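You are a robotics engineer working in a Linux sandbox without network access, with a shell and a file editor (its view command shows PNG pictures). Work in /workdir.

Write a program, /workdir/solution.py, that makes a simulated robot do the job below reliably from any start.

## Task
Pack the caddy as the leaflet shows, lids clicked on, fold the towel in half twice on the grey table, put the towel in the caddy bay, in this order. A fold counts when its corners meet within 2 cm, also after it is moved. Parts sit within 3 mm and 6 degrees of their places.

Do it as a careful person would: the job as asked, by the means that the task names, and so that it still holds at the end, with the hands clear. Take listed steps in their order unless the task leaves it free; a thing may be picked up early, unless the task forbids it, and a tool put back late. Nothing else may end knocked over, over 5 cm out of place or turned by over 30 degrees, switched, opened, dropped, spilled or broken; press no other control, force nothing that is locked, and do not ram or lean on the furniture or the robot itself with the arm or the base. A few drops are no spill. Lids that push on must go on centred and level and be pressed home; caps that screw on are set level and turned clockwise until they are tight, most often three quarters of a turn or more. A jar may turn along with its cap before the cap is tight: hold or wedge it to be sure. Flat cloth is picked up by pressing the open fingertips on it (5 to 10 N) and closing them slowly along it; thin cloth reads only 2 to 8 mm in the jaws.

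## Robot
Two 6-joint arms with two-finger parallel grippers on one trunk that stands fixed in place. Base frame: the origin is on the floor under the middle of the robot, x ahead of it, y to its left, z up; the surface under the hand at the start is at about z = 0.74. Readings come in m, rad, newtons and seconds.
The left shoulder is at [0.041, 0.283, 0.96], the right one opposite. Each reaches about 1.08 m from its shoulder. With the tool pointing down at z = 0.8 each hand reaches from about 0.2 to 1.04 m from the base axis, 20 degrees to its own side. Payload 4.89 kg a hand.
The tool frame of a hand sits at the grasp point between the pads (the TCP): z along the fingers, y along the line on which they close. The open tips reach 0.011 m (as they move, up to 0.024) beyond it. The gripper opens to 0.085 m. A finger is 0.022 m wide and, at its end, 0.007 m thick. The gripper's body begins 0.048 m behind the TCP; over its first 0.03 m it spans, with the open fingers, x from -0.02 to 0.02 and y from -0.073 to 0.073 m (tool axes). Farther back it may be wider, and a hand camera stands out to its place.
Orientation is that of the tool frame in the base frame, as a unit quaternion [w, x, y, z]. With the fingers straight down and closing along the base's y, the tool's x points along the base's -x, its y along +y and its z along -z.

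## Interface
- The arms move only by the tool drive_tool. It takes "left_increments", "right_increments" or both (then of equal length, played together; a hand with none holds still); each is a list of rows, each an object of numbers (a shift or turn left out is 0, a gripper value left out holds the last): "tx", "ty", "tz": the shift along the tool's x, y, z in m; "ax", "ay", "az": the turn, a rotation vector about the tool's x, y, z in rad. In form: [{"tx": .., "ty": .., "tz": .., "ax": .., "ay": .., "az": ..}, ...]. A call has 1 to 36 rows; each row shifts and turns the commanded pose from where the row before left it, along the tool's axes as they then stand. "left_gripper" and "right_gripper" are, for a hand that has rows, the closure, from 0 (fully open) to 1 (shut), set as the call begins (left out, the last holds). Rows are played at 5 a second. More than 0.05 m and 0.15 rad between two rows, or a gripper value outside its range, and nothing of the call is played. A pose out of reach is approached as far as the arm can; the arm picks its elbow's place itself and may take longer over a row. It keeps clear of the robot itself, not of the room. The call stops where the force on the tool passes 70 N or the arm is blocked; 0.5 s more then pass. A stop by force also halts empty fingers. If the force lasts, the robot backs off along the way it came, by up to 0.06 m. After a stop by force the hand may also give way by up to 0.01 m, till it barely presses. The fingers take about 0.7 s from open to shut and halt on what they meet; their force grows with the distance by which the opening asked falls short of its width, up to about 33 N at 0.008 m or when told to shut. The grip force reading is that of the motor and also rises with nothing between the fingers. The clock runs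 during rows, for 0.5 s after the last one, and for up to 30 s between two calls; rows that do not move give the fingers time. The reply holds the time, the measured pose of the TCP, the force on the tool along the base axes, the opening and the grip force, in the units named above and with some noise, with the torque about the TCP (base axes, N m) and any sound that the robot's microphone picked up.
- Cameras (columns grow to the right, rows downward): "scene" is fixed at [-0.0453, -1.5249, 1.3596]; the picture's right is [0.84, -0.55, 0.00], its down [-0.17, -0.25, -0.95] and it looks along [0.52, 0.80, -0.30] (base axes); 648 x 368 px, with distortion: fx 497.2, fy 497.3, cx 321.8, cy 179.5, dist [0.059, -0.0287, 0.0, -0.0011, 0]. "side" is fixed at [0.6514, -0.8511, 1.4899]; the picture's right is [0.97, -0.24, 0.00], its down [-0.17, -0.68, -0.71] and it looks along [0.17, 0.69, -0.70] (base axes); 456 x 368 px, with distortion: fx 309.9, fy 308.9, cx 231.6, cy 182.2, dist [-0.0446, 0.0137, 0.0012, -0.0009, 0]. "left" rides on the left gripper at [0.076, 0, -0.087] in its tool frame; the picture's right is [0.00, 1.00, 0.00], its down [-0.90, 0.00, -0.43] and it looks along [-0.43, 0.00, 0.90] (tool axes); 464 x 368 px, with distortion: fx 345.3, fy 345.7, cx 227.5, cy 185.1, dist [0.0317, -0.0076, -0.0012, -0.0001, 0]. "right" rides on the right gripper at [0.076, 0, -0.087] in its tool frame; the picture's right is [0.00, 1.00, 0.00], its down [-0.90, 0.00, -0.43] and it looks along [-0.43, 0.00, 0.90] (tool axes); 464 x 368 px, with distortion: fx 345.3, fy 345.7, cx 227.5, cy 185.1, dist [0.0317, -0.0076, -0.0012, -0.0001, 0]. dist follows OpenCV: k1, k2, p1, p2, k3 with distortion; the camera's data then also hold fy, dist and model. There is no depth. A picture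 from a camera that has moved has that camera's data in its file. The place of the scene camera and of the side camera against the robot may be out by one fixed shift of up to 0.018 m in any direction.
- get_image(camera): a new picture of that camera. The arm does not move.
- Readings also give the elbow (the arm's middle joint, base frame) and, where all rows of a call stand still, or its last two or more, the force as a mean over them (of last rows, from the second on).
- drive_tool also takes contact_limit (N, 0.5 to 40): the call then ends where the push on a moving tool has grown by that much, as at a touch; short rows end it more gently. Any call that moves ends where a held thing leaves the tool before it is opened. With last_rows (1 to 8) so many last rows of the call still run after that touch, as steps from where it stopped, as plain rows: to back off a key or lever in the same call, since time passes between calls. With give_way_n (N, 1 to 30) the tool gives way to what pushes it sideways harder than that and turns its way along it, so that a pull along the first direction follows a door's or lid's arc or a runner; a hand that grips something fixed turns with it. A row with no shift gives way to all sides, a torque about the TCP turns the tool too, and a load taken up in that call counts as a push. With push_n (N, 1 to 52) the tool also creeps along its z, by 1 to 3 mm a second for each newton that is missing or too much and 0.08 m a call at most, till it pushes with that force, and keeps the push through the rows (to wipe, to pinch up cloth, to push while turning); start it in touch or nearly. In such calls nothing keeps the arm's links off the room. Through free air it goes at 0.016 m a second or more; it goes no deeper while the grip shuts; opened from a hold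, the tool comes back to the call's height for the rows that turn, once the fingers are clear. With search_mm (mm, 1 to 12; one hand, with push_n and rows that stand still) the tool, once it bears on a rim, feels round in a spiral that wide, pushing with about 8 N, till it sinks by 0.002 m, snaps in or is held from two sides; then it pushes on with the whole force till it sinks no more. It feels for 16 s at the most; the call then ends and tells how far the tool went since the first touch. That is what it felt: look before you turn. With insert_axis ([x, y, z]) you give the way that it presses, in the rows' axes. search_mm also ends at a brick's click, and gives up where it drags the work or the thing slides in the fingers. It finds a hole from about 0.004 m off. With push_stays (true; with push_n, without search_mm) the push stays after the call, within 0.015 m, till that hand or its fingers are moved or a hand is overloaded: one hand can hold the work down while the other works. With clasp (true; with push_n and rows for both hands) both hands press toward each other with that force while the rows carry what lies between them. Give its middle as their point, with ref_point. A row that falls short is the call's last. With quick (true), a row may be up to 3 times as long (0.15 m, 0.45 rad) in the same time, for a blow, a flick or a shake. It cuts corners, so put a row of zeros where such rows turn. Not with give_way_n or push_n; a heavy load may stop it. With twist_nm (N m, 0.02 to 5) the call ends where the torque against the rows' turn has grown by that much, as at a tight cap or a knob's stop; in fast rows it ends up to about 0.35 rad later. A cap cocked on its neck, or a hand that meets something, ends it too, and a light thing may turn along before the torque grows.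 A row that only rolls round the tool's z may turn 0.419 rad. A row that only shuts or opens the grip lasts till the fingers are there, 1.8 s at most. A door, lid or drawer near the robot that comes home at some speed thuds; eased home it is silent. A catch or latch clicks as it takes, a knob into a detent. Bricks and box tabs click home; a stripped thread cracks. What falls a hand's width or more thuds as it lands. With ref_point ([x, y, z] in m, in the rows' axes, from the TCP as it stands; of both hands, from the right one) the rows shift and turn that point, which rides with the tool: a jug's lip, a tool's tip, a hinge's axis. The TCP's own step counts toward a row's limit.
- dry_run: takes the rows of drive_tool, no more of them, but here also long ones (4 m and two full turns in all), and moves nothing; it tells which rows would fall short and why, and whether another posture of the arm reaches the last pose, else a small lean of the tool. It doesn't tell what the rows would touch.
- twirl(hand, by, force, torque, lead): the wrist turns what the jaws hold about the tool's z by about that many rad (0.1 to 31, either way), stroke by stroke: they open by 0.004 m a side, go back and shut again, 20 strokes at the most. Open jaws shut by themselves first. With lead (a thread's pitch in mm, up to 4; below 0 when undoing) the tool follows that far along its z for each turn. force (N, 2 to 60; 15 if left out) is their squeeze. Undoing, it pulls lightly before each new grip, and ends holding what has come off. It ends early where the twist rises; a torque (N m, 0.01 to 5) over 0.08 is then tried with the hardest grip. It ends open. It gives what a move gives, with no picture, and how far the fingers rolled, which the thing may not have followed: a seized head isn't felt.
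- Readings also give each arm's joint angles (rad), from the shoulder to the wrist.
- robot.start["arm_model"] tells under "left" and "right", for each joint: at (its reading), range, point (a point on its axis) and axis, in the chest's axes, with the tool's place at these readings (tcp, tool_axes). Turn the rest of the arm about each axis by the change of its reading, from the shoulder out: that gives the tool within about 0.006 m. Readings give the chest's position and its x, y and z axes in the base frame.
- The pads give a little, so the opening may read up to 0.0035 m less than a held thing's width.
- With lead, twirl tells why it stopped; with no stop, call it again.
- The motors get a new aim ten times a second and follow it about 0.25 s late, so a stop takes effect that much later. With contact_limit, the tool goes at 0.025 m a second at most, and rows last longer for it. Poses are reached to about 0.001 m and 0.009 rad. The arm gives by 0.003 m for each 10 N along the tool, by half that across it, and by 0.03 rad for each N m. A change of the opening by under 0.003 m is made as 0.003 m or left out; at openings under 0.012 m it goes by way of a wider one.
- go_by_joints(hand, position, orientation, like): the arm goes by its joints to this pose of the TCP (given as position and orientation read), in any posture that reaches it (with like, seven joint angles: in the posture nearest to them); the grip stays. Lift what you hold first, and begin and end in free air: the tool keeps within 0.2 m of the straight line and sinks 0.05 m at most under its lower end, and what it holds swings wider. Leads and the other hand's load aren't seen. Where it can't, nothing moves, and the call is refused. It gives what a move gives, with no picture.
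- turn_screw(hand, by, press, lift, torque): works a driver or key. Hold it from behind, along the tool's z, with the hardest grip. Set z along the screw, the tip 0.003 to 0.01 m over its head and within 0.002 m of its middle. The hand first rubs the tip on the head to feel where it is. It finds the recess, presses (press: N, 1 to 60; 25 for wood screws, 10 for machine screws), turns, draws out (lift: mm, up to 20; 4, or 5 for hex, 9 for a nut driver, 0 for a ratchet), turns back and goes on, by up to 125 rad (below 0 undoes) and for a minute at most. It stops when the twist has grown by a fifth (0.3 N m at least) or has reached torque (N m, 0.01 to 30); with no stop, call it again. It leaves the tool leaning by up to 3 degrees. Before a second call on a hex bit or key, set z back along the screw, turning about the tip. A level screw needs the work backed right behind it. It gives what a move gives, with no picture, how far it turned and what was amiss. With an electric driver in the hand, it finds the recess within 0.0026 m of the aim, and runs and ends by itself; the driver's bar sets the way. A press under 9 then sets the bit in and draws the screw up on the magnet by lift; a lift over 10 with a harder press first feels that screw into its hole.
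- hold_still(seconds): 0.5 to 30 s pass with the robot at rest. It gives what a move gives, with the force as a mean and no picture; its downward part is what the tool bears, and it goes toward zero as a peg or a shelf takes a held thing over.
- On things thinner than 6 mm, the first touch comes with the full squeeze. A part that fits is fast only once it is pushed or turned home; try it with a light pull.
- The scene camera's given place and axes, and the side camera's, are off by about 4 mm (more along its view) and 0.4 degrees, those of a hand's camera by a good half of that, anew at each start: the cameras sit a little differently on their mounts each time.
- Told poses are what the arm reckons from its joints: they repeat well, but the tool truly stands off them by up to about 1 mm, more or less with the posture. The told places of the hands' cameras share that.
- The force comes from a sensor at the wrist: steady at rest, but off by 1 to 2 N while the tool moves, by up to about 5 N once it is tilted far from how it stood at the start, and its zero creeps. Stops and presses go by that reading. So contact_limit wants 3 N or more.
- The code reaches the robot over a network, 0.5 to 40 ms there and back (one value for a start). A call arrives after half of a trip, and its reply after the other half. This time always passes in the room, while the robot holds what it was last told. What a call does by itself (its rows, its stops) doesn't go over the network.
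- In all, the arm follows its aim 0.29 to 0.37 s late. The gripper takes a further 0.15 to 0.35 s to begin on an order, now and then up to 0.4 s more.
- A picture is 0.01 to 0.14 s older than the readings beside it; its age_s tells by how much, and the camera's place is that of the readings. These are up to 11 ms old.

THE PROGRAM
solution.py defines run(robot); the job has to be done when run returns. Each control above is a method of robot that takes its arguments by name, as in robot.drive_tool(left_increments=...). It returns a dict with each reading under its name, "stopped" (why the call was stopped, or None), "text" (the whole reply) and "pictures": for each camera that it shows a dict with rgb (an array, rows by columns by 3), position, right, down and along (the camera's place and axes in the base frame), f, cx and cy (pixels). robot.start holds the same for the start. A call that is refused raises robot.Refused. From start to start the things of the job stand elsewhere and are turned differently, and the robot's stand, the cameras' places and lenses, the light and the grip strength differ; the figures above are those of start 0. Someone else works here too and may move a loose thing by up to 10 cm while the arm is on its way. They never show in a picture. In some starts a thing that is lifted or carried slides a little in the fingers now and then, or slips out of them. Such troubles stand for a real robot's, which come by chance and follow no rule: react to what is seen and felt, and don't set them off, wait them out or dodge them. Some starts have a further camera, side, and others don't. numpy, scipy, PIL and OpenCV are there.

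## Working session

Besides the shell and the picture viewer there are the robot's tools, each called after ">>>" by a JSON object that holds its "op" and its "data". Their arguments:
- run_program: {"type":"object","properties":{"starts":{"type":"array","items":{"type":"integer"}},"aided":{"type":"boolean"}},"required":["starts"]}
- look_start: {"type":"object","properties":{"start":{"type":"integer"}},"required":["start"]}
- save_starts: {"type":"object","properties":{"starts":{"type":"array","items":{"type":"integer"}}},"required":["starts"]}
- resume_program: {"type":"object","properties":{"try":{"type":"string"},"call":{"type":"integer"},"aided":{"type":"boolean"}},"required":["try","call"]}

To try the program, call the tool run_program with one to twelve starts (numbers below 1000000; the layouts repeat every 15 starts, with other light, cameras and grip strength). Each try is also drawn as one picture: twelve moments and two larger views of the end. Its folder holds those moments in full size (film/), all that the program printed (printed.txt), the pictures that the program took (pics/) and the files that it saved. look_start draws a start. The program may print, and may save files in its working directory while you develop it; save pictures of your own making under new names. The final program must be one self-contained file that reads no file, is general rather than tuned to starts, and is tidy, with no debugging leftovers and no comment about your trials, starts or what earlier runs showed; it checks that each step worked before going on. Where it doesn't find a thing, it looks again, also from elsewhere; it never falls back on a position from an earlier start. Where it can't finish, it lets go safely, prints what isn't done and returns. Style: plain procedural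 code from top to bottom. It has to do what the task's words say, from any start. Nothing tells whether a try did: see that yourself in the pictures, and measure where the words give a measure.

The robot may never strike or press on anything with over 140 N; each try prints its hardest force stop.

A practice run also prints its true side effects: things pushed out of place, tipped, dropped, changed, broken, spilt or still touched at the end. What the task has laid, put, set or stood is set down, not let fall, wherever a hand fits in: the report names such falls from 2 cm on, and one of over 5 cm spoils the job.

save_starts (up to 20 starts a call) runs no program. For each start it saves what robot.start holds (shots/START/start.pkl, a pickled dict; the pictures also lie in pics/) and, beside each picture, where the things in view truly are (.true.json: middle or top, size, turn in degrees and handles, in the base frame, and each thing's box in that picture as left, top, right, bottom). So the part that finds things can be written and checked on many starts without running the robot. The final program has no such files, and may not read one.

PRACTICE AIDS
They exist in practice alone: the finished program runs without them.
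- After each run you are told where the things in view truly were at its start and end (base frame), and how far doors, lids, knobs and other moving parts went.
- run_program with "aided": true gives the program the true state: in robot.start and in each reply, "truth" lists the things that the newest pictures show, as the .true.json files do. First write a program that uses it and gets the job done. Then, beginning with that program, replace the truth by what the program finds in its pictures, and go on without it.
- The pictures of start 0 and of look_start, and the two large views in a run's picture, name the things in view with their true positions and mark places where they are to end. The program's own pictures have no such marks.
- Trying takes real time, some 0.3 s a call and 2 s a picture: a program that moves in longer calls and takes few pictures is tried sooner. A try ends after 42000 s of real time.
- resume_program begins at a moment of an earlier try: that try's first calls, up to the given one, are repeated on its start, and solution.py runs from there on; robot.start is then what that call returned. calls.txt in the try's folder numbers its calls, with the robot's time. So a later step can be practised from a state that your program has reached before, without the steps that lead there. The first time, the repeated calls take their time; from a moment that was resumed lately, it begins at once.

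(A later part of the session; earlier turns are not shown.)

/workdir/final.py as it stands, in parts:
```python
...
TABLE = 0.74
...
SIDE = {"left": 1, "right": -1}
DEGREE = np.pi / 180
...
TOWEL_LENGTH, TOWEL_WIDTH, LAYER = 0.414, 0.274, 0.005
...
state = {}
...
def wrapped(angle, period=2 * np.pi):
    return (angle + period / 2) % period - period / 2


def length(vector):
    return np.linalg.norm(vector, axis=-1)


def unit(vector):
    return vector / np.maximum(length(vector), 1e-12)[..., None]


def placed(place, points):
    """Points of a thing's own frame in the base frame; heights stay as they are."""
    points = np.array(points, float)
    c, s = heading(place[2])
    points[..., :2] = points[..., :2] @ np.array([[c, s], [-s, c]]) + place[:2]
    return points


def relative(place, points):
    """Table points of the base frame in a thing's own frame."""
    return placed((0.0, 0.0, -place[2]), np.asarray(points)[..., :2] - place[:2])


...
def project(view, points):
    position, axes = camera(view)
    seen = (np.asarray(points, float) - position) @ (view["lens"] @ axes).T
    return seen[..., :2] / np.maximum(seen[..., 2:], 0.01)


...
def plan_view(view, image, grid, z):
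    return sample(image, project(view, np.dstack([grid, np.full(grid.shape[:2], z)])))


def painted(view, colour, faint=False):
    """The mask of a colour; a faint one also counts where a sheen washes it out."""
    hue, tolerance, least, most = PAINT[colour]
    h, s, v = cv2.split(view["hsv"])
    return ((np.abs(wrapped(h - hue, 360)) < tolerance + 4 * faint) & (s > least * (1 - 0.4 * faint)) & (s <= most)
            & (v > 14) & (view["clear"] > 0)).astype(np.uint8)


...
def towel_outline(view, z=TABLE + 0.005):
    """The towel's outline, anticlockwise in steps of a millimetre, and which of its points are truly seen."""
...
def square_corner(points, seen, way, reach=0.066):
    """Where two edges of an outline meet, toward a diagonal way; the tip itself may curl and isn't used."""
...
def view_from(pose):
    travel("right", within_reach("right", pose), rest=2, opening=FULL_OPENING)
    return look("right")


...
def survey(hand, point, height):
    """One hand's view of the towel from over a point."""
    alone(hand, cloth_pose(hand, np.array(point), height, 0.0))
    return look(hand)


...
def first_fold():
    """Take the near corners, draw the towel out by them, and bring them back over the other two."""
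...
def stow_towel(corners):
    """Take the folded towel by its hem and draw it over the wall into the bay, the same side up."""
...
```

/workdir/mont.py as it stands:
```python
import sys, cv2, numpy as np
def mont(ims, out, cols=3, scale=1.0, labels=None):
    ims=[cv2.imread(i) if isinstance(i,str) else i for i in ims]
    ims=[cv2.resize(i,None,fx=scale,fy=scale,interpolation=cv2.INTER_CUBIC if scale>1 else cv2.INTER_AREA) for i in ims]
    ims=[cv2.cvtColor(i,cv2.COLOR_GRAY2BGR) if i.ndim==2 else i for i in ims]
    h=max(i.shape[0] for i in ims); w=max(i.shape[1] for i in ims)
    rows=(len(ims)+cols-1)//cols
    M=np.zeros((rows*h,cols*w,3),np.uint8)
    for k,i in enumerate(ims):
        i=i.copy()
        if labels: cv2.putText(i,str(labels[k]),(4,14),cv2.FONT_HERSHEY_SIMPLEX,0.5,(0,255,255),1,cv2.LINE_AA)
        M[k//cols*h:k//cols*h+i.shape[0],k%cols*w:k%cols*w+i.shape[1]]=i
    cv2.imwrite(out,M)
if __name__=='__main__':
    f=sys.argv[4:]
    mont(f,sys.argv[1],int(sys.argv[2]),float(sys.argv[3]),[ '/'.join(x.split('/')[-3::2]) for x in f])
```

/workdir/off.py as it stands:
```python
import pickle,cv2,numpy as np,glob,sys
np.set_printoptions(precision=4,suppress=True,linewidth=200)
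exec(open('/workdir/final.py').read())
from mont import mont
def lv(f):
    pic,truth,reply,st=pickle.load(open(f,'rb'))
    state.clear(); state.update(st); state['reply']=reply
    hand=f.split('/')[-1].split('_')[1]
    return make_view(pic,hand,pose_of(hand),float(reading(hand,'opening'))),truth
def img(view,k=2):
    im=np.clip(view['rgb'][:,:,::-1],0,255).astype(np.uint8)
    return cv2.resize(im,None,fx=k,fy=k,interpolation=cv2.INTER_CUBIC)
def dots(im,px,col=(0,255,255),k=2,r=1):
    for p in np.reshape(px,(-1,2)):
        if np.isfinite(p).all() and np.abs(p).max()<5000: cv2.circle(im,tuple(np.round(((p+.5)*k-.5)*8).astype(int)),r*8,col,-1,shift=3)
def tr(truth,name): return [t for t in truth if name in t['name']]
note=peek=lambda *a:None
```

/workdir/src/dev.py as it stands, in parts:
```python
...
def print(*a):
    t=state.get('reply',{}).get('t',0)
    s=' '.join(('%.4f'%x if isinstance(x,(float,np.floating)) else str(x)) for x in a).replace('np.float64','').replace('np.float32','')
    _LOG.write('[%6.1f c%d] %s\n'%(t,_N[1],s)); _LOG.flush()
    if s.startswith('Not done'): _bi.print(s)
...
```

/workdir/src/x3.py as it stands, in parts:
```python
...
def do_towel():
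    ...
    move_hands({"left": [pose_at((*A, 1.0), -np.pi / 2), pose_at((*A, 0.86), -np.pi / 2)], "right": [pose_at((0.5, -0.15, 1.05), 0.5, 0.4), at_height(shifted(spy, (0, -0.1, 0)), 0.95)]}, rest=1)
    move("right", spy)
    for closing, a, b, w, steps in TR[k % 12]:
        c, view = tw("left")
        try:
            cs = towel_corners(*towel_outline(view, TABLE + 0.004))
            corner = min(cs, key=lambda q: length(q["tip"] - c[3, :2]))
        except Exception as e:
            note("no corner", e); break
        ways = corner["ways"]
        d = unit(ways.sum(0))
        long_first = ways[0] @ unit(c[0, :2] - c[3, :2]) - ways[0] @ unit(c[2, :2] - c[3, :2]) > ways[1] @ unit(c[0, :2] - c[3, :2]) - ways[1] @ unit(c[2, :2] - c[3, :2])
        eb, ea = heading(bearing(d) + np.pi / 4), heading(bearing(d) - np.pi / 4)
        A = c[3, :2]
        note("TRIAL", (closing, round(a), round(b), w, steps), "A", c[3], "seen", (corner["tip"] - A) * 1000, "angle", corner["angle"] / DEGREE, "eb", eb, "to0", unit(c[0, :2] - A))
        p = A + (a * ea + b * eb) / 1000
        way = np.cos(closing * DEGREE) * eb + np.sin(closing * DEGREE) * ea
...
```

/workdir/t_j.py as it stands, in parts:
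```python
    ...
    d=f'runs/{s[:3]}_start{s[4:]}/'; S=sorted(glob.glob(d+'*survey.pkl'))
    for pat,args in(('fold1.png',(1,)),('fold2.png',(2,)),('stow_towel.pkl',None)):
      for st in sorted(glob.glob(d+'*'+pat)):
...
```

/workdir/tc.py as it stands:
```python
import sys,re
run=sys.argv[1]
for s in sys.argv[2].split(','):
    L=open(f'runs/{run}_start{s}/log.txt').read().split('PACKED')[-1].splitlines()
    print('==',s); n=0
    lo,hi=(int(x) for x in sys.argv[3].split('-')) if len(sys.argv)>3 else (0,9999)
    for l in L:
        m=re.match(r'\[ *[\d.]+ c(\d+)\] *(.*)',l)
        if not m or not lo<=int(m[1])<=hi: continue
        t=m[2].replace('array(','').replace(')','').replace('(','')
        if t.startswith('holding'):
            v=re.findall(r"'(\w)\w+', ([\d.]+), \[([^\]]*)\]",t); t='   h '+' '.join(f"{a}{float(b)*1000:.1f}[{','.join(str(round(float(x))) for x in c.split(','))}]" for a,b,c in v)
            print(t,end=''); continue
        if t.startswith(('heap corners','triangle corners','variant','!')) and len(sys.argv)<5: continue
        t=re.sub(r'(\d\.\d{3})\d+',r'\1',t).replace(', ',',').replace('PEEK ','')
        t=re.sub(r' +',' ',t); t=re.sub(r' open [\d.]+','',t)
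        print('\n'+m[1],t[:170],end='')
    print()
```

```bash
cd /workdir && python3 tc.py 022 102 480-620 2>&1 | cut -c1-200;  for s in 98 100 101 106; do python3 tc.py 022 $s | grep -v "close look\|pressed\|pinched\|under\|hang2\|clasped\|over \|opened\|far let" | sed 's/   h .*//' | cut -c1-140 | sed '/fold1/,$d'; done
```

```text
== 102

480 in bay [[788,-450,57],[767,-459,59],[779,-452,49],[766,-439,43]] d [23,12,28,17,26,19] top 60 tips [[761,-443,40]]
485 end [[785,-468,15],[762,-481,14],[775,-475,7],[769,-459,36]] d [26,15,28,16,32,34] top 43 tips []
485 rectangle [0.217 0.138 0.208 0.139] ledges [0.016 0.010] angle -10.729
485 Trying again: the towel's corners don't meet   h r8.4[0,0,-1]
498 pulled out [[828,188,3],[705,108,10],[702,111,3],[803,185,34]] d [147,148,40,8,127,129] top 73 tips []
501 survey [[828,188,3],[705,108,10],[702,111,3],[803,185,34]] d [147,148,40,8,127,129] top 73 tips []
501 near corners [0.705 0.264] [0.692 0.113] 0.151 area 0.210
503 close look [1.972 6.599 ]
506 pressed 0.006 [-0.9 -0.2 3.1]
512 pinched [[828,186,3],[712,137,15],[708,143,5],[802,183,33]] d [126,127,40,12,103,106] top 72 tips [[713,143,4]]   h l4.4[0,-1,4]   h l4.0[1,0,0]   h l4.0[0,0,0]
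518 trailed [[667,218,3],[824,399,52],[819,398,39],[676,163,11]] d [245,238,56,14,282,277] top 52 tips [[824,400,40]]
518 trail length 0.310 [0.767 0.095]
523 close look [ 3.458 -3.208]
526 pressed 0.008 [-0.3 0. 3.9]
532 pinched [[666,214,3],[820,433,13],[814,392,25],[678,159,13]] d [268,233,57,43,309,270] top 34 tips [[765,131,6]]   h l4.4[-2,-1,4]   h l4.4[2,0,0]   h l4.4[-1,0,0]
538 trailed [[724,245,3],[792,118,5],[805,174,3],[734,391,3]] d [144,108,146,58,279,228] top 58 tips [[824,398,39]]
538 trail length 0.340 [0.797 0.059]
543 close look [-3.777 -2.407]
546 pressed 0.005 [-0.7 0.3 2.9]
552 pinched [[724,246,3],[803,133,4],[804,173,3],[735,390,3]] d [138,108,144,40,266,228] top 35 tips [[797,95,4]]   h l6.5[-1,0,5]   h l4.4[2,0,0]   h l4.4[0,0,0]
558 trailed [[646,363,3],[814,363,28],[782,30,17],[778,77,2]] d [170,360,315,335,289,49] top 59 tips [[820,401,39]]
558 trail length 0.374 [0.782 0.028]
563 close look [-2.5 -0.972]
566 pressed 0.010 [0. 0.1 3.6]
572 pinched [[646,363,3],[824,358,29],[785,54,32],[784,86,1]] d [180,340,309,307,276,45] top 32 tips [[786,65,7]]   h l6.5[-1,-1,4]   h l4.4[2,0,0]   h l4.4[-1,0,0]
578 trailed [[834,-5,3],[746,147,3],[824,401,69],[848,337,12]] d [176,411,342,274,216,89] top 69 tips [[823,401,41]]
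578 trail length 0.408 [ 0.83 -0.007]
581 Trying again: can't make out a short side of the towel
587 survey [[834,-5,3],[746,147,3],[832,449,3],[847,338,7]] d [176,454,343,314,216,112] top 31 tips []
589 close look [ 3.115 -0.776]
592 pressed 0.006 [-0.4 0.8 3.6]
598 pinched [[834,-5,3],[746,147,3],[838,439,12],[846,339,4]] d [176,444,344,306,216,101] top 31 tips [[791,416,4]]   h l7.2[2,0,5]   h l6.8[2,0,0]   h l6.8[-1,0,0]
604 trailed [[729,-4,3],[722,135,3],[871,389,34],[893,247,3]] d [139,419,300,296,204,147] top 56 tips [[820,399,39]]
604 trail length 0.414 [ 0.724 -0.004]
609 close look [ 3.333 -2.611]
612 pressed 0.003 [-0.2 -0.1 2.8]
617 pinched [[722,30,3],[722,135,3],[864,417,3],[893,247,3]] d [105,412,276,316,204,172] top 36 tips [[720,30,2]]   h l4.0[-1,-2,4]
618 CAP reached
618 wall 5174.617
== 98

367 survey [[853,314,3],[873,160,2],[771,123,43],[618,298,3]] d [155,212,236,116,290,236] top 57 tips []
367 near corners [0.62 0.296] [0.676 0.141] 0.164 area 0.425
383 trailed [[823,20,19],[735,-24,3],[658,218,3],[825,399,41]] d [100,258,380,254,434,249] top 53 tips [[822,400,40]]
383 trail length 0.431 [ 0.735 -0.023]
398 draped [[657,1,3],[858,-87,14],[697,134,3],[859,310,13]] d [220,139,369,274,397,239] top 38 tips [[856,311,12],[856,-87,14]]
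422 trailed [[825,399,39],[732,282,3],[793,-60,11],[783,170,3]] d [154,461,236,347,123,230] top 51 tips [[820,399,39]]
422 trail length 0.458 [ 0.79 -0.059]
437 draped [[860,309,13],[623,213,8],[856,-91,26],[630,13,3]] d [256,400,375,383,200,250] top 27 tips [[855,311,13],[855,-91,11]]
442 beneath False 0.243
457 draped [[947,130,13],[961,-91,22],[579,-127,-11],[580,147,-22]] d [222,449,369,385,451,274] top 25 tips [[948,127,12],[963,-88,14]]
461 near corners [0.576 0.138] [ 0.576 -0.124] 0.262 area 0.975
463 hem corners {'left': [0.565,0.151],'right': [ 0.563,-0.126]}
464 hem [[971,154,13],[983,-105,11],[580,-127,-12],[580,147,-23]] d [259,482,393,404,477,274] top 13 tips []
478 draped [[585,159,-8],[581,-113,-3],[957,-114,48],[953,151,55]] d [272,465,373,379,460,265] top 60 tips [[963,122,32],[963,-83,36]]
481 lower corners [[0.573,0.162],[0.577,-0.115]]
482 back [[585,158,-9],[581,-113,-4],[594,-113,60],[588,150,68]] d [271,280,77,65,273,263] top 75 tips [[611,122,54],[610,-85,53]]
== 100

351 survey [[842,454,3],[896,293,3],[783,316,38],[610,401,3]] d [170,154,238,121,306,196] top 56 tips []
351 near corners [0.612 0.402] [0.681 0.269] 0.149 area 0.442
368 trailed [[842,239,12],[796,412,41],[718,224,3],[748,15,5]] d [181,125,243,207,402,211] top 62 tips [[819,420,40]]
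368 trail length 0.410 [0.745 0.016]
387 trailed [[817,37,9],[710,36,4],[788,188,16],[822,420,54]] d [107,154,386,171,403,238] top 54 tips [[824,420,42]]
387 trail length 0.400 [0.712 0.036]
407 trailed [[787,440,29],[873,236,4],[675,3,4],[809,107,3]] d [223,452,335,306,144,170] top 53 tips [[822,417,39]]
407 trail length 0.437 [0.676 0.004]
422 draped [[838,374,14],[763,200,3],[853,-71,27],[649,9,3]] d [190,445,411,287,222,220] top 29 tips [[855,330,13],[855,-70,15]]
446 trailed [[725,186,3],[742,-11,3],[722,321,3],[824,418,40]] d [198,135,255,333,438,146] top 53 tips [[822,418,39]]
446 trail length 0.446 [ 0.76 -0.024]
462 draped [[643,17,3],[838,-85,22],[643,205,3],[857,330,14]] d [221,188,379,350,416,248] top 33 tips [[855,330,13],[854,-71,12]]
467 beneath False 0.240
482 draped [[573,183,-7],[572,-95,-12],[959,-66,11],[945,147,12]] d [278,460,374,389,445,213] top 28 tips [[946,146,11],[959,-68,10]]
486 near corners [0.571 0.179] [ 0.571 -0.092] 0.271 area 0.989
488 hem corners {'left': [0.566,0.182],'right': [ 0.563,-0.095 ]}
489 hem [[574,183,-8],[574,-95,-13],[979,-89,13],[980,169,12]] d [278,488,407,406,485,258] top 13 tips []
503 draped [[961,173,50],[957,-96,54],[584,-98,-9],[582,172,-9]] d [269,468,384,378,465,270] top 57 tips [[962,141,34],[962,-65,34]]
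506 lower corners [[0.573,0.175],[0.576,-0.100]]
507 back [[595,171,66],[593,-91,70],[585,-98,-9],[583,172,-10]] d [262,279,77,80,275,270] top 72 tips [[608,141,55],[610,-62,54]]
== 101

342 survey [[860,486,3],[942,344,6],[829,284,43],[651,443,3]] d [164,208,213,133,307,242] top 60 tips []
342 near corners [0.651 0.450] [0.722 0.321] 0.147 area 0.417
358 trailed [[846,80,3],[719,33,10],[722,280,4],[829,456,43]] d [136,235,379,247,438,210] top 53 tips [[822,456,41]]
358 trail length 0.436 [0.719 0.032]
373 draped [[632,68,3],[852,-36,23],[693,187,9],[860,363,12]] d [244,134,373,274,399,243] top 38 tips [[854,365,11],[854,-34,13]]
397 trailed [[824,455,39],[764,296,17],[791,-5,15],[767,221,3]] d [171,462,244,302,76,228] top 49 tips [[820,454,39]]
397 trail length 0.462 [ 0.793 -0.008]
412 draped [[858,369,12],[618,271,3],[852,-36,30],[654,63,3]] d [259,405,368,387,211,223] top 30 tips [[854,369,12],[854,-34,12]]
417 beneath False 0.253
432 draped [[946,184,13],[959,-33,12],[580,-76,-10],[575,198,-19]] d [217,450,373,382,449,274] top 24 tips [[946,182,13],[959,-33,11]]
436 near corners [0.573 0.198] [ 0.578 -0.069] 0.267 area 0.973
438 hem corners {'left': [0.563,0.200],'right': [ 0.565,-0.077]}
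439 hem [[972,208,11],[980,-51,20],[581,-76,-11],[577,198,-20]] d [259,484,396,401,475,274] top 20 tips []
453 draped [[585,214,-8],[585,-58,-9],[956,-58,49],[956,210,58]] d [272,464,377,376,463,268] top 59 tips [[963,179,34],[963,-26,34]]
456 lower corners [[0.577,0.217],[0.577,-0.061]]
457 back [[585,214,-9],[585,-58,-9],[591,-56,66],[589,208,70]] d [272,280,79,75,278,264] top 75 tips [[608,179,55],[610,-28,54]]
== 106

295 survey [[873,335,6],[881,179,3],[746,131,22],[642,351,3]] d [156,241,232,145,294,244] top 59 tips []
295 near corners [0.642 0.350] [0.688 0.164] 0.192 area 0.439
311 trailed [[833,17,3],[717,-21,10],[663,207,3],[823,399,40]] d [122,255,384,234,434,253] top 51 tips [[820,398,39]]
311 trail length 0.431 [ 0.717 -0.021]
326 draped [[632,15,3],[854,-91,24],[750,111,26],[860,311,13]] d [247,154,374,227,402,229] top 49 tips [[856,312,12],[856,-90,13]]
350 trailed [[827,402,39],[778,266,3],[692,-64,5],[745,138,3]] d [149,486,279,341,132,209] top 52 tips [[822,401,41]]
350 trail length 0.480 [ 0.694 -0.063]
365 draped [[861,310,11],[629,210,3],[858,-89,14],[641,-2,3]] d [253,399,382,377,212,234] top 31 tips [[856,311,13],[856,-89,11]]
370 beneath False 0.246
385 draped [[950,127,11],[959,-90,12],[579,-165,-2],[574,108,-40]] d [217,472,380,388,436,276] top 24 tips [[948,125,13],[961,-88,12]]
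389 near corners [0.569 0.104] [ 0.578 -0.161 ] 0.265 area 0.959
391 hem corners {'left': [0.559 ,0.115],'right': [ 0.569 ,-0.161]}
392 hem [[954,151,5],[979,-105,21],[579,-165,-2],[571,108,-39]] d [258,490,388,405,464,276] top 21 tips []
397 hem corners {'left': [0.56 ,0.116],'right': [ 0.568,-0.16 ]}
398 hem [[961,152,4],[979,-111,21],[578,-162,-2],[571,110,-36]] d [264,495,394,405,467,274] top 21 tips []
403 hem corners {'left': [0.562,0.12 ],'right': [ 0.569 ,-0.155]}
404 hem [[968,150,4],[980,-114,21],[578,-158,-1],[569,115,-24]] d [265,497,402,405,473,274] top 21 tips []
418 draped [[584,167,-1],[584,-106,-11],[960,-116,47],[959,147,63]] d [273,473,381,381,458,263] top 63 tips [[963,121,33],[963,-83,33]]
421 lower corners [[0.579,0.168],[0.576,-0.108]]
422 back [[585,167,-1],[584,-106,-11],[597,-114,65],[591,148,77]] d [273,289,81,78,269,262] top 77 tips [[611,123,54],[611,-83,55]]
```

```bash
cd /workdir && python3 - <<'EOF'
exec(open('off.py').read())
d='runs/022_start96/'
ims=[]
for f,c in (('484_left_survey.pkl',(984,-51)),('503_right_edge_near.pkl',(721,-13)),('542_right_survey.pkl',(590,-50)),('568_right_survey.pkl',(594,-37)),('601_right_survey.pkl',(590,-50)),('617_right_view_from.pkl',(760,-400))):
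    if not glob.glob(d+f): print(sorted(glob.glob(d+f[:2]+'*'))); continue
    v,t=lv(d+f); p=project(v,[(c[0]/1000,c[1]/1000,TABLE+.008)])[0]; im=img(v,1); im=cv2.copyMakeBorder(im,60,60,60,60,0)
    x,y=(p+60).astype(int); ims.append(cv2.resize(im[y-50:y+50,x-50:x+50][::-1,::-1],(400,400),interpolation=cv2.INTER_CUBIC))
ims+=[ims[0]*0]*(6-len(ims))
cv2.imwrite('v/a.png',np.vstack([np.hstack(ims[:3]),np.hstack(ims[3:])]))
EOF
```

```text
(no output)
```

View /workdir/v/a.png

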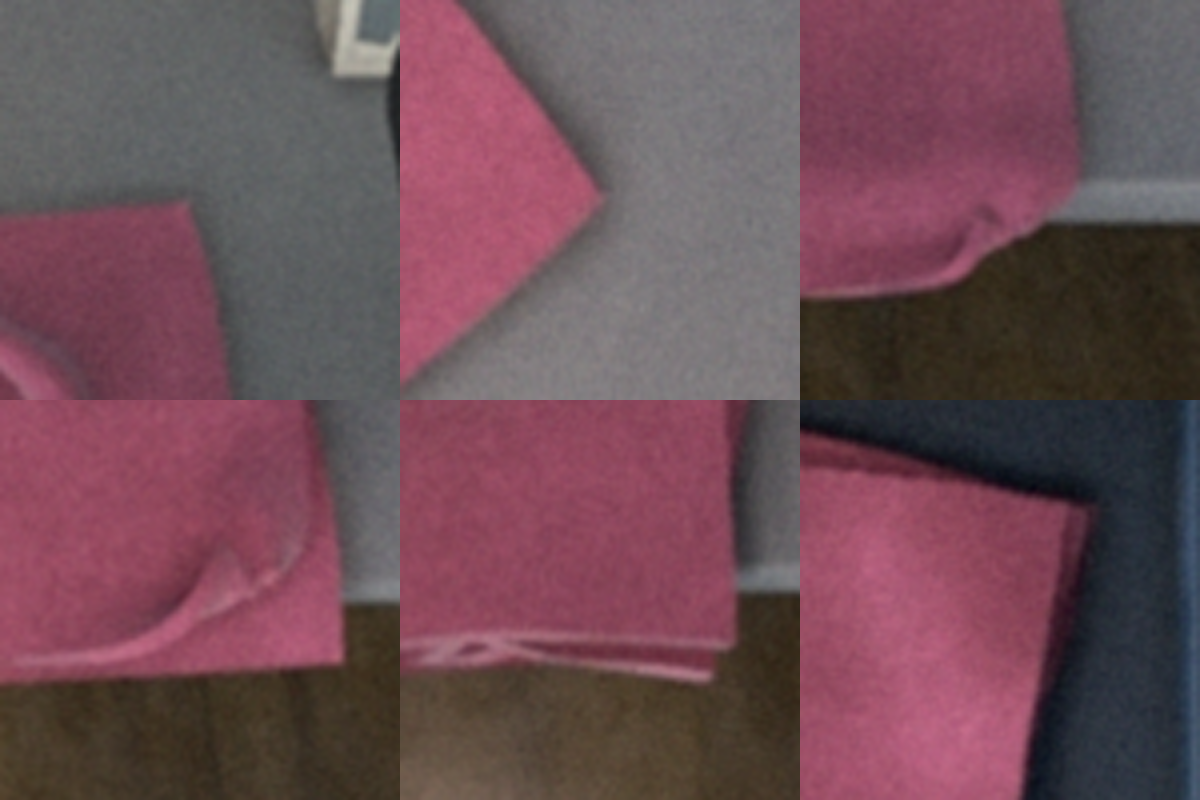

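```bash
cd /workdir && cat off.py && cat > t_ear.py <<'EOF'
exec(open('off.py').read())
import re
def chamfer(points,seen,way):
    c=square_corner(points,seen,way); near=length(points-c)<0.06
    return ((c-points[near])@unit(np.array(way,float))).min()
for run in sys.argv[1:]:
  for d in sorted(glob.glob(f'runs/{run}_start*/')):
    L=open(d+'log.txt').read().split('\n')
    for l in L:
        m=re.match(r'\[ *[\d.]+ c(\d+)\] (near corners.*area (0.9\d*|1.\d*)|hem corners)',l)
        if m:
            f=glob.glob(d+'%03d_*survey.pkl'%int(m[1]))
            if not f: continue
            v,t=lv(f[0]); o=towel_outline(v); out=[]
            for way in ((-1,1),(-1,-1),(1,1),(1,-1))[:4 if 'near' in l else 2]:
                try: out.append(round(1000*chamfer(*o,way)))
                except Trouble: out.append(None)
            tw=[x for x in t if x['name']=='towel']
            c=np.array(tw[0]['own_corners']) if tw else np.zeros((4,3)); 
            print(d[5:-1],m[1],'top' if 'near' in l else '   hem',out,'hems',round(1000*length(c[0]-c[1])),round(1000*length(c[2]-c[3])),end=' | ' )
    print()
EOF
python3 t_ear.py 019 021 022 | sed 's/| 0[0-9]*_start[0-9]*/|/g' | cut -c1-260
```

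```text
import pickle,cv2,numpy as np,glob,sys
np.set_printoptions(precision=4,suppress=True,linewidth=200)
exec(open('/workdir/final.py').read())
from mont import mont
def lv(f):
    pic,truth,reply,st=pickle.load(open(f,'rb'))
    state.clear(); state.update(st); state['reply']=reply
    hand=f.split('/')[-1].split('_')[1]
    return make_view(pic,hand,pose_of(hand),float(reading(hand,'opening'))),truth
def img(view,k=2):
    im=np.clip(view['rgb'][:,:,::-1],0,255).astype(np.uint8)
    return cv2.resize(im,None,fx=k,fy=k,interpolation=cv2.INTER_CUBIC)
def dots(im,px,col=(0,255,255),k=2,r=1):
    for p in np.reshape(px,(-1,2)):
        if np.isfinite(p).all() and np.abs(p).max()<5000: cv2.circle(im,tuple(np.round(((p+.5)*k-.5)*8).astype(int)),r*8,col,-1,shift=3)
def tr(truth,name): return [t for t in truth if name in t['name']]
note=peek=lambda *a:None
019_start72 424 top [3, 4, 6, 5] hems 275 256 | 426    hem [1, 8] hems 275 256 | 





019_start78 539 top [5, 2, 5, 1] hems 275 257 | 541    hem [6, 8] hems 275 257 | 
019_start79 484 top [4, 5, 5, 4] hems 275 258 | 486    hem [4, 8] hems 275 258 | 


019_start82 539 top [3, 9, 5, 3] hems 277 257 | 541    hem [3, 10] hems 277 257 | 708 top [2, 6, 10, 3] hems 255 270 | 710    hem [3, 10] hems 255 270 | 

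021_start84 138 top [3, 10, -1, 8] hems 246 276 | 201    hem [4, 8] hems 193 273 | 207    hem [3, 7] hems 190 273 | 
021_start85 112 top [4, 4, 7, -1] hems 277 230 | 114    hem [6, 6] hems 277 230 | 120    hem [6, 7] hems 276 230 | 126    hem [5, 6] hems 276 230 | 132    hem [6, 6] hems 276 230 | 145    hem [5, 7] hems 277 230 | 
021_start86 109 top [4, 8, -1, 2] hems 277 243 | 111    hem [2, 8] hems 277 243 | 
021_start87 73 top [4, 6, 0, -3] hems 277 224 | 133 top [4, 7, 5, -7] hems 276 254 | 135    hem [4, 7] hems 276 254 | 141    hem [2, 10] hems 276 255 | 
021_start88 73 top [2, 5, 6, -1] hems 275 240 | 75    hem [3, 6] hems 275 240 | 269 top [4, 6, -13, None] hems 235 276 | 

021_start90 73 top [4, 3, -1, None] hems 275 244 | 
021_start91 145 top [5, 11, 8, -2] hems 274 238 | 147    hem [7, 14] hems 274 238 | 
021_start92 74 top [2, 9, None, 2] hems 275 227 | 76    hem [2, 11] hems 275 227 | 
021_start93 74 top [7, 3, 5, 7] hems 275 249 | 76    hem [5, 3] hems 275 249 | 82    hem [5, 3] hems 274 249 | 
021_start94 73 top [4, 4, 3, 21] hems 275 221 | 75    hem [6, 7] hems 275 221 | 
021_start95 74 top [2, 5, -8, 2] hems 277 239 | 76    hem [3, 8] hems 277 239 | 
022_start100 486 top [1, 5, 4, 3] hems 278 258 | 488    hem [3, 6] hems 278 258 | 
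022_start101 436 top [6, 8, 4, 2] hems 259 274 | 438    hem [8, 11] hems 259 274 | 
022_start102 407 top [3, 4, 3, 3] hems 275 258 | 409    hem [5, 8] hems 275 258 | 
022_start103 404 top [5, 5, 3, 3] hems 277 255 | 406    hem [7, 8] hems 277 255 | 
022_start104 479 top [5, 6, 8, 3] hems 273 255 | 481    hem [6, 6] hems 273 255 | 487    hem [6, 6] hems 273 262 | 493    hem [7, 6] hems 273 266 | 663 top [2, 6, 8, 1] hems 254 275 | 665    hem [5, 12] hems 254 275 | 
022_start105 409 top [3, 5, 5, 3] hems 276 257 | 411    hem [2, 6] hems 276 257 | 
022_start106 389 top [7, 2, 1, 2] hems 258 276 | 391    hem [8, 6] hems 258 276 | 397    hem [7, 6] hems 264 274 | 403    hem [4, 7] hems 265 274 | 
022_start107 378 top [4, 6, 5, 4] hems 275 256 | 380    hem [4, 7] hems 275 256 | 386    hem [3, 7] hems 274 256 | 
022_start96 540 top [7, 20, 6, 6] hems 247 260 | 542    hem [7, 24] hems 247 260 | 
022_start97 374 top [4, 3, 4, 3] hems 275 255 | 376    hem [5, 7] hems 275 255 | 
022_start98 461 top [9, 6, 4, 2] hems 259 274 | 463    hem [9, 11] hems 259 274 | 
022_start99 374 top [3, 5, 5, 2] hems 276 260 | 376    hem [5, 7] hems 276 260 | 
```

```bash
cd /workdir && cat > t_ear2.py <<'EOF'
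exec(open('off.py').read())
import re
def patch(view,z,corner,a,b):
    g=np.arange(-0.006,0.05,0.0005)
    pts=corner+g[:,None,None]*a+g[None,:,None]*b
    light=np.log(cv2.GaussianBlur(view["grey"],(0,0),0.7)+8)
    return plan_view(view,light,pts,z),plan_view(view,painted(view,'pink'),pts,z)
ims=[]; P={}
for run in sys.argv[1:]:
  for d in sorted(glob.glob(f'runs/{run}_start*/')):
    S=sorted(glob.glob(d+'*survey.pkl')+glob.glob(d+'*view_from.pkl')+glob.glob(d+'*stow_towel.pkl'))
    for pat,folds in(('fold1.png',1),('fold2.png',2),('end.png',3)):
      for st in sorted(glob.glob(d+'*'+pat)):
        v,t=lv([f for f in S if f<st][-1]); z=TABLE+(4*LAYER if folds==3 else LAYER); facing=state['caddy'][2]+np.pi/2 if folds==3 else 0
        points,seen=towel_outline(v,z)
        frame=(0.0,0.0,facing+wrapped(cv2.minAreaRect(points.astype(np.float32))[2]*DEGREE-facing,np.pi/2))
        try: c=placed(frame,[square_corner(relative(frame,points),seen,way) for way in((-1,-1),(1,-1),(1,1),(-1,1))])
        except Trouble: print(st,'no corner'); c=placed(frame,[relative(frame,points)[np.argmax(relative(frame,points)@way)] for way in((-1,-1),(1,-1),(1,1),(-1,1))])
        for k,(i,j) in ((0,(1,3)),(3,(2,0)))[:2 if folds==1 else 1]:
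            p,m=patch(v,z,c[k],unit(c[i]-c[k]),unit(c[j]-c[k])); name='%s %s f%d'%(d[10:-1].replace('start',''),st.split('/')[-1][:3],folds)
            P[name+' %d'%k]=(p,m)
            im=np.clip(128+(p-np.median(p[60:,60:]))*300,0,255).astype(np.uint8); im=cv2.cvtColor(cv2.resize(im,(150,150)),cv2.COLOR_GRAY2BGR)
            cv2.putText(im,name,(30,145),0,.42,(0,255,255),1); ims.append(im)
pickle.dump(P,open('v/patches.pkl','wb'))
k=12; ims+=[ims[0]*0]*(-len(ims)%k)
cv2.imwrite('v/a.png',np.vstack([np.hstack(ims[i:i+k]) for i in range(0,len(ims),k)]))
EOF
python3 t_ear2.py 022 021
```

```text
runs/022_start104/562_right_fold2.png no corner
```

View /workdir/v/a.png

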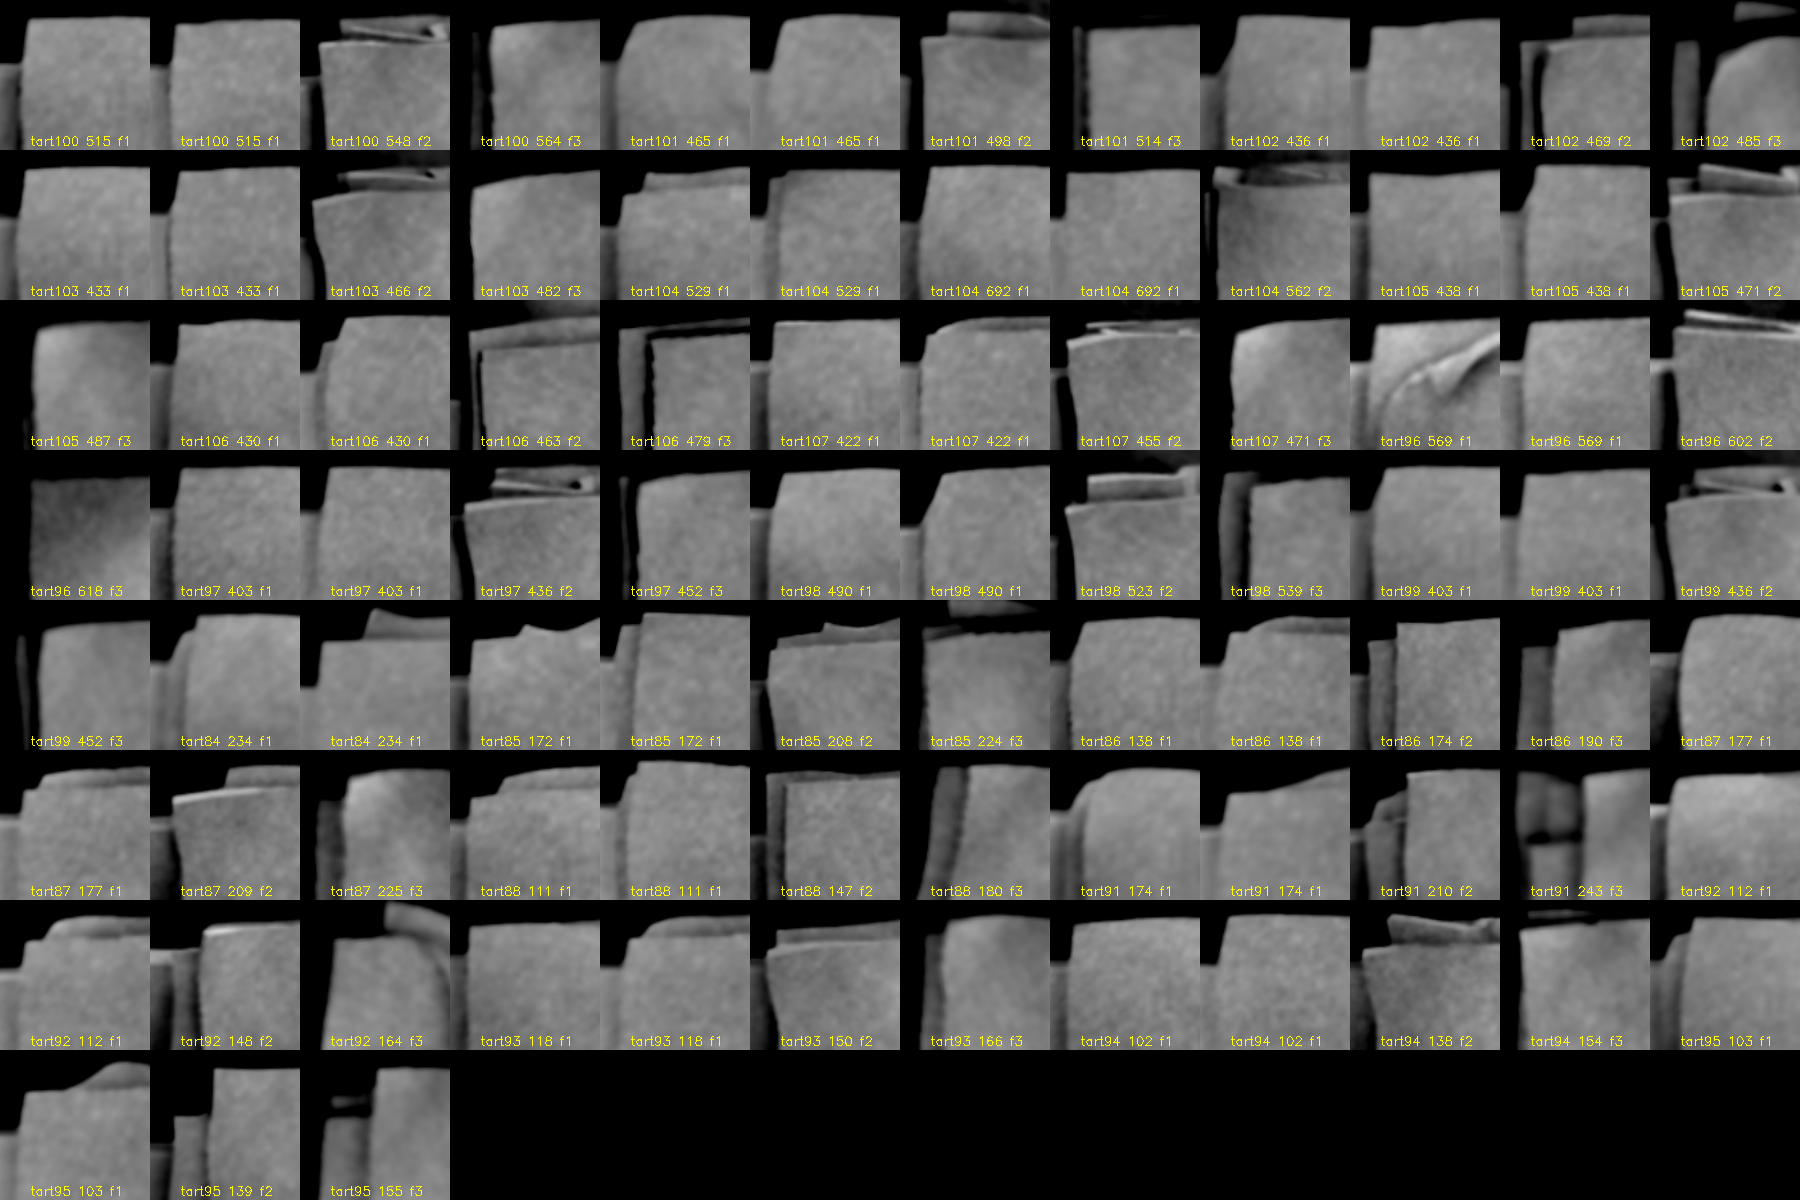

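```bash
cd /workdir && cat > t_o.py <<'EOF'
import re,sys,glob,numpy as np
for d in sys.argv[1:]:
  for f in sorted(glob.glob(f'runs/{d}*/log.txt')):
    L=[l for l in open(f).read().split('\n') if 'stops so far' not in l]; out=[]
    for i,l in enumerate(L):
        if 'PEEK clasped' in l:
            h=next(x for x in L[i:] if 'holding' in x); out.append('/'.join('%s%.1f'%(a,float(b)*1000) for a,b in re.findall(r"'(\w)\w+', array\(([\d.]+)\)",h)))
    if out: print(f.split('/')[1],out)
EOF
python3 t_o.py 019 021 022; python3 t_acc.py 022 | cut -c1-250
```

```text
019_start72 ['l3.2/r2.7', 'l4.4', 'r9.2']
019_start78 ['r2.9/l2.9', 'l4.5', 'r9.1']
019_start79 ['r2.6/l2.6', 'l5.0', 'r9.2']
019_start82 ['r2.9/l3.2', 'l4.8', 'r8.8', 'r8.8', 'r2.9/l2.9']
021_start84 ['l3.2/r2.7', 'l3.6']
021_start85 ['l2.9/r2.3', 'l5.2', 'r8.3']
021_start86 ['l3.3/r2.6', 'l4.3', 'r8.9']
021_start87 ['l2.7/r2.7', 'l4.4', 'r8.8']
021_start88 ['l3.2/r2.4', 'l4.4', 'r7.6', 'r8.8']
021_start91 ['l2.7/r2.7', 'l6.5', 'r7.5', 'r8.2']
021_start92 ['r2.8/l2.8', 'l4.8', 'r6.9']
021_start93 ['l2.9/r2.9', 'l4.8', 'r9.1']
021_start94 ['l2.8/r2.8', 'l4.7', 'r9.3']
021_start95 ['r2.9/l2.9', 'l4.8', 'r8.8']
022_start100 ['r2.7/l2.7', 'l4.8', 'r9.5']
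022_start101 ['l2.9/r2.9', 'l4.8', 'r9.1']
022_start102 ['r2.9/l2.9', 'l4.7', 'r9.7']
022_start103 ['r2.8/l2.8', 'l4.8', 'r9.6']
022_start104 ['r2.3/l2.7', 'l5.3', 'r2.7/l2.7', 'l5.7']
022_start105 ['r3.2/l2.8', 'l4.4', 'r8.8']
022_start106 ['r2.9/l3.2', 'l4.8', 'r9.3']
022_start107 ['l2.7/r2.7', 'l4.8', 'r9.2']
022_start96 ['r4.4/l2.7', 'l4.8', 'r8.3']
022_start97 ['l2.8/r2.8', 'l4.8', 'r9.6']
022_start98 ['r2.9/l2.9', 'l4.7', 'r9.1']
022_start99 ['l2.7/r2.7', 'l4.5', 'r8.7']
022_start100 pre [-0.1  1.3 -0.9  0.2 -1.7 -0.8 -2.5 -2.8] end [ 0.9  0.3 -0.9  0.2 -0.7  1.2  0.5 -1.8] |end| [1.  0.9 1.4 1.8] err [-0.1  0.8 -0.9  0.7  1.3  0.5  1.7  1. ]
022_start101 pre [-0.3  0.2 -0.7  1.1 -0.1  0.1 -1.5 -0.9] end [-0.2  0.2 -1.5  1.2  0.1  0.1 -1.3 -0.9] |end| [0.2 1.9 0.1 1.6] err [ 0.1 -0.1 -0.5 -0.1 -0.5 -0.1 -0.2  0.4]
022_start102 pre [-0.7 -0.2 -0.8  0.5  1.2  0.9 -0.9  1.7] end [-0.7 -0.2  0.2  0.4  2.1 -0.2 -1.   0.7] |end| [0.7 0.4 2.1 1.2] err [ 0.6 -0.   0.  -0.9 -0.7 -1.4 -0.2 -1.7]
022_start103 pre [ 0.5  0.9  2.3 -0.1  0.1 -0.1 -0.1 -0.1] end [ 1.1  0.9  1.9 -0.1 -0.2 -0.1  0.6 -0.1] |end| [1.5 1.9 0.3 0.6] err [-0.8 -0.  -0.9  0.5 -0.6 -0.1  0.  -0.5]
022_start104 pre [ 1.2 -0.4  0.8 -0.4 -0.5  1.6 -1.9  1.6] end [ 2.   0.6  1.6 -0.4  0.2 -0.4 -2.2 -1.4] |end| [2.1 1.7 0.5 2.6] err [ 0.1  0.1  0.7 -0.4  0.5 -0.7  0.7 -0.4]
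022_start105 pre [ 1.8 -0.3 -1.  -1.   0.1 -1.2 -1.   0.3] end [-0.2  0.4 -1.   0.8  0.4  0.4  0.6  0.9] |end| [0.4 1.2 0.6 1.1] err [-1.1 -0.2  0.   1.  -0.5  0.9  0.5  0.6]
022_start106 pre [ 0.4 -1.3  0.1 -0.5  0.8 -0.6  0.5  1.2] end [ 1.1 -1.3 -0.2 -0.5  1.5 -0.6 -0.8  0.1] |end| [1.6 0.6 1.6 0.8] err [-1.4  0.8 -0.7  0.3  0.1  0.5  0.3  0. ]
022_start107 pre [ 0.5 -0.6  1.2  0.3 -0.   0.  -0.4  1.8] end [ 1.1  0.4 -0.1  0.2  0.6  1.   0.3  0.9] |end| [1.2 0.2 1.2 0.9] err [-0.9  1.3 -1.1  0.2 -0.1  1.1 -0.1  0.2]
022_start96 pre [-0.8  1.3  0.   0.2 -0.3  1.   1.5  0.9] end [-0.5  1.3 -0.7  1.1 -0.9 -0.1 -0.1 -0.2] |end| [1.4 1.3 0.9 0.2] err [ 0.  -1.6 -1.   0.7 -1.1 -0.2 -2.1 -0.9]
022_start97 pre [-0.6  1.8 -0.6  0.8  0.4  0.8  0.4  0.8] end [-0.6  0.8 -0.6  0.8  1.4  0.8 -0.6 -0.3] |end| [0.9 0.9 1.6 0.6] err [-0.1  0.1 -0.3 -0.2  0.1 -0.4  0.2 -0.2]
022_start98 pre [ 0.6  0.7 -0.6 -0.5  1.   1.4 -0.2  1.2] end [-0.5 -0.5 -0.8  0.3  0.9  1.2  1.6  1.1] |end| [0.7 0.9 1.5 2. ] err [-0.1 -1.2  0.3  0.   0.  -0.4  0.6 -1. ]
022_start99 pre [-0.9  0.1 -1.1  0.1  1.8  0.1  2.6 -1. ] end [-1.4  0.1 -0.5  1.1  1.2 -0.9  0.1 -0.9] |end| [1.4 1.2 1.6 0.9] err [-0.4  0.3 -0.6  0.1 -1.5 -0.6  0.3  0.1]
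div-c [0. 0.] [0.5 0.6]
pre [ 0.1  0.3 -0.1  0.1  0.2  0.3 -0.3  0.4] [0.8 0.9 1.  0.6 0.9 0.8 1.3 1.3]
end [ 0.2  0.2 -0.2  0.4  0.5  0.2 -0.2 -0.1] [1.  0.6 1.  0.6 0.9 0.7 1.  0.9]
end-pre [ 0.1 -0.  -0.1  0.4  0.3 -0.   0.1 -0.5] [0.8 0.7 0.7 0.6 0.6 1.1 1.5 1. ]
meas-pre [-0.3  0.  -0.4  0.2 -0.3 -0.1  0.1 -0.2] [0.6 0.8 0.5 0.5 0.7 0.7 0.8 0.7]
over 3: 0.0 0.020833333333333332
```

```bash
cd /workdir && cat > t_ear3.py <<'EOF'
exec(open('off.py').read())
def chamfer(points,seen,way,reach):
    c=square_corner(points,seen,way,reach); near=length(points-c)<0.06
    return ((c-points[near])@unit(np.array(way,float))).min()
for run in sys.argv[1:]:
  for d in sorted(glob.glob(f'runs/{run}_start*/')):
    out=[]
    for f in sorted(glob.glob(d+'*first_fold.pkl')):
        v,t=lv(f); h=v['hand']; o=towel_outline(v); r=[]
        for reach in(.03,.066):
            try: r.append(round(1000*chamfer(*o,(-1,SIDE[h]),reach)))
            except Trouble: r.append(None)
        out.append(h[0]+str(r))
    if out: print(d[5:-1],*out)
EOF
python3 t_ear3.py 019 021 022
```

```text
019_start72 l[2, 2] r[2, 3]
019_start78 l[2, 3] r[1, 3]
019_start79 l[2, 2] r[2, 3]
019_start82 l[2, 3] r[1, 2] l[9, 9] r[1, 3]
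021_start84 l[-2, -3] r[1, 4]
021_start85 l[2, 3] r[-2, 0]
021_start86 l[3, 3] r[2, 2]
021_start87 l[3, 3] r[1, 2] l[1, 3] r[1, 3]
021_start88 l[1, 3] r[1, 3] l[1, 3] r[1, 2]
021_start91 l[3, 5] r[2, 4]
021_start92 l[6, 5] r[1, 4] l[2, 2] r[2, 3]
021_start93 l[4, 5] r[2, 4] l[2, 3] r[1, 3]
021_start94 l[1, 1] r[1, 2]
021_start95 l[2, 1] r[2, 3]
022_start100 l[2, 2] r[2, 4]
022_start101 l[2, 3] r[2, 2]
022_start102 l[3, 3] r[2, 3]
022_start103 l[2, 3] r[1, 3]
022_start104 l[4, 6] r[-1, 0] l[3, 5] r[1, 2] l[7, 8] r[0, 1]
022_start105 l[2, 2] r[2, 4]
022_start106 l[1, 2] r[2, 3]
022_start107 l[3, 4] r[2, 4] l[3, 3] r[2, 3]
022_start96 l[2, 3] r[1, 3]
022_start97 l[2, 3] r[1, 2]
022_start98 l[2, 3] r[1, 2]
022_start99 l[2, 3] r[1, 2]
```

```bash
cd /workdir && cat emb.py; cat src/x9.py src/x8.py; sed -n 536,546p runs/022_start96/calls.txt
```

```text
import sys,pickle,base64,zlib
st=pickle.load(open(sys.argv[1],'rb'))[3]; st.pop('truth',None)
print("import base64,zlib\n_ST=_pk.loads(zlib.decompress(base64.b64decode(%r)))"%base64.b64encode(zlib.compress(pickle.dumps(st))))

def pack():
    move_hands({hand: [at_height(pose_of(hand), 1.1), overview_pose(hand)] for hand in HANDS}, openings={hand: FULL_OPENING for hand in HANDS})
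    R=state['robot'].r
    for y in np.arange(-0.95,0.3,0.06):
        for yaw in (90,-90):
            for z in (0.7415,):
                goal=np.array([0.52,y,z,np.pi/2,0,yaw*DEGREE])
                move('right',pose_at((0.62,np.clip(y,-0.8,0.05),1.05),yaw*DEGREE)) if False else None
                here=pose_of('right'); pts=[here,pose_at((0.62,y,1.0),yaw*DEGREE)]
                pts+=[pts[1]+(at_height(goal,0.96)-pts[1])*k/4 for k in range(1,5)]+[goal,shifted(goal,(0.045,0,0))]
                try:
                    r=R.dry_run(right_increments=[row_between(a,b) for a,b in zip(pts,pts[1:])])
                    print(round(y,2),yaw,[k for k in r if k!='text'] if y<-0.94 else '',r['text'][:600].replace('\n',' | '))
                except R.Refused as e: print('refused',e)
    print(state['robot'].start['arm_model']['right'])
    raise Trouble('end')

# ---- deliberate drops, to practise the rescue
_mv=move; SCH={}
def move(hand,*poses,**k):
    held=state['held']; who=_sys._getframe(1).f_code.co_name
    if not SCH:
        n=int(np.argmin(length(np.array(BAYS)-state['bay0']))); r=np.random.default_rng(SEED+n)
        SCH.update(rng=r,divider=int(r.integers(3)),bottle=int(r.integers(4)),lid=int(r.integers(4)),stopwatch=0)
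        for kind in list(SCH)[1:]:
            if kind not in KINDS[n%len(KINDS)]: SCH[kind]=-1
    if held and held['thing'] not in state['fallen'] and (who=='insert_divider' or who=='carry' and _sys._getframe(2).f_code.co_name!='put_down'):
        kind=held['thing'][0]; SCH[kind]-=1
        if SCH[kind]==-1:
            lo,hi={'divider':(0.0,0.75),'bottle':(0.45,1.0),'lid':(0.6,1.0),'stopwatch':(0.6,1.0)}[kind]
            P=np.array([pose_of(hand),*poses]); d=np.r_[0,np.cumsum(length(np.diff(P[:,:3],axis=0)))]
            f=SCH['rng'].uniform(lo,hi)*d[-1]; at=lambda f:np.array([np.interp(f,d,P[:,j]) for j in range(6)])
            _mv(hand,*[p for p,x in zip(P[1:],d[1:]) if x<f],at(f),step=0.025)
            state['held']=None
            follow({hand:[at(f+0.03)]},step=0.02,rest=2,openings={hand:held.get('width',0.003)+0.007})
            print('DROPPED',held['thing'],at(f),round(f/d[-1],2)); state['held']=held; note_slip()
    return _mv(hand,*poses,**k)
_ff=find_fallen
def find_fallen(thing):
    lie=_ff(thing); nm={'divider':'divider','stopwatch':'stopwatch','lid':'bottle lid','bottle':'sports bottle'}[thing[0]]
    T=sorted([t for t in state.get('truth') or [] if nm in t['name'] and 'centre' in t],key=lambda t:length(t['centre']-lie[:3,3]))
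    print('FOUND',thing,lie[:3,3],'tilt',round(np.degrees(np.arccos(np.clip(lie[2,2],-1,1)))),'TRUE',[(t['centre'],t['tilt']) for t in T[:1]]); return lie
_trace('drag',False); _trace('put_down',False)
CAP[0]=900
SEED=100; KINDS=[('divider','lid'),('bottle','stopwatch'),('divider','bottle'),('lid','stopwatch')]
536 911.6 s get_image
537 913.3 s drive_tool
538 914.6 s drive_tool
539 918.8 s drive_tool
540 918.9 s get_image
541 923.0 s drive_tool
542 923.0 s get_image
543 923.2 s get_image
544 929.9 s drive_tool
545 929.9 s get_image
546 931.6 s drive_tool
```

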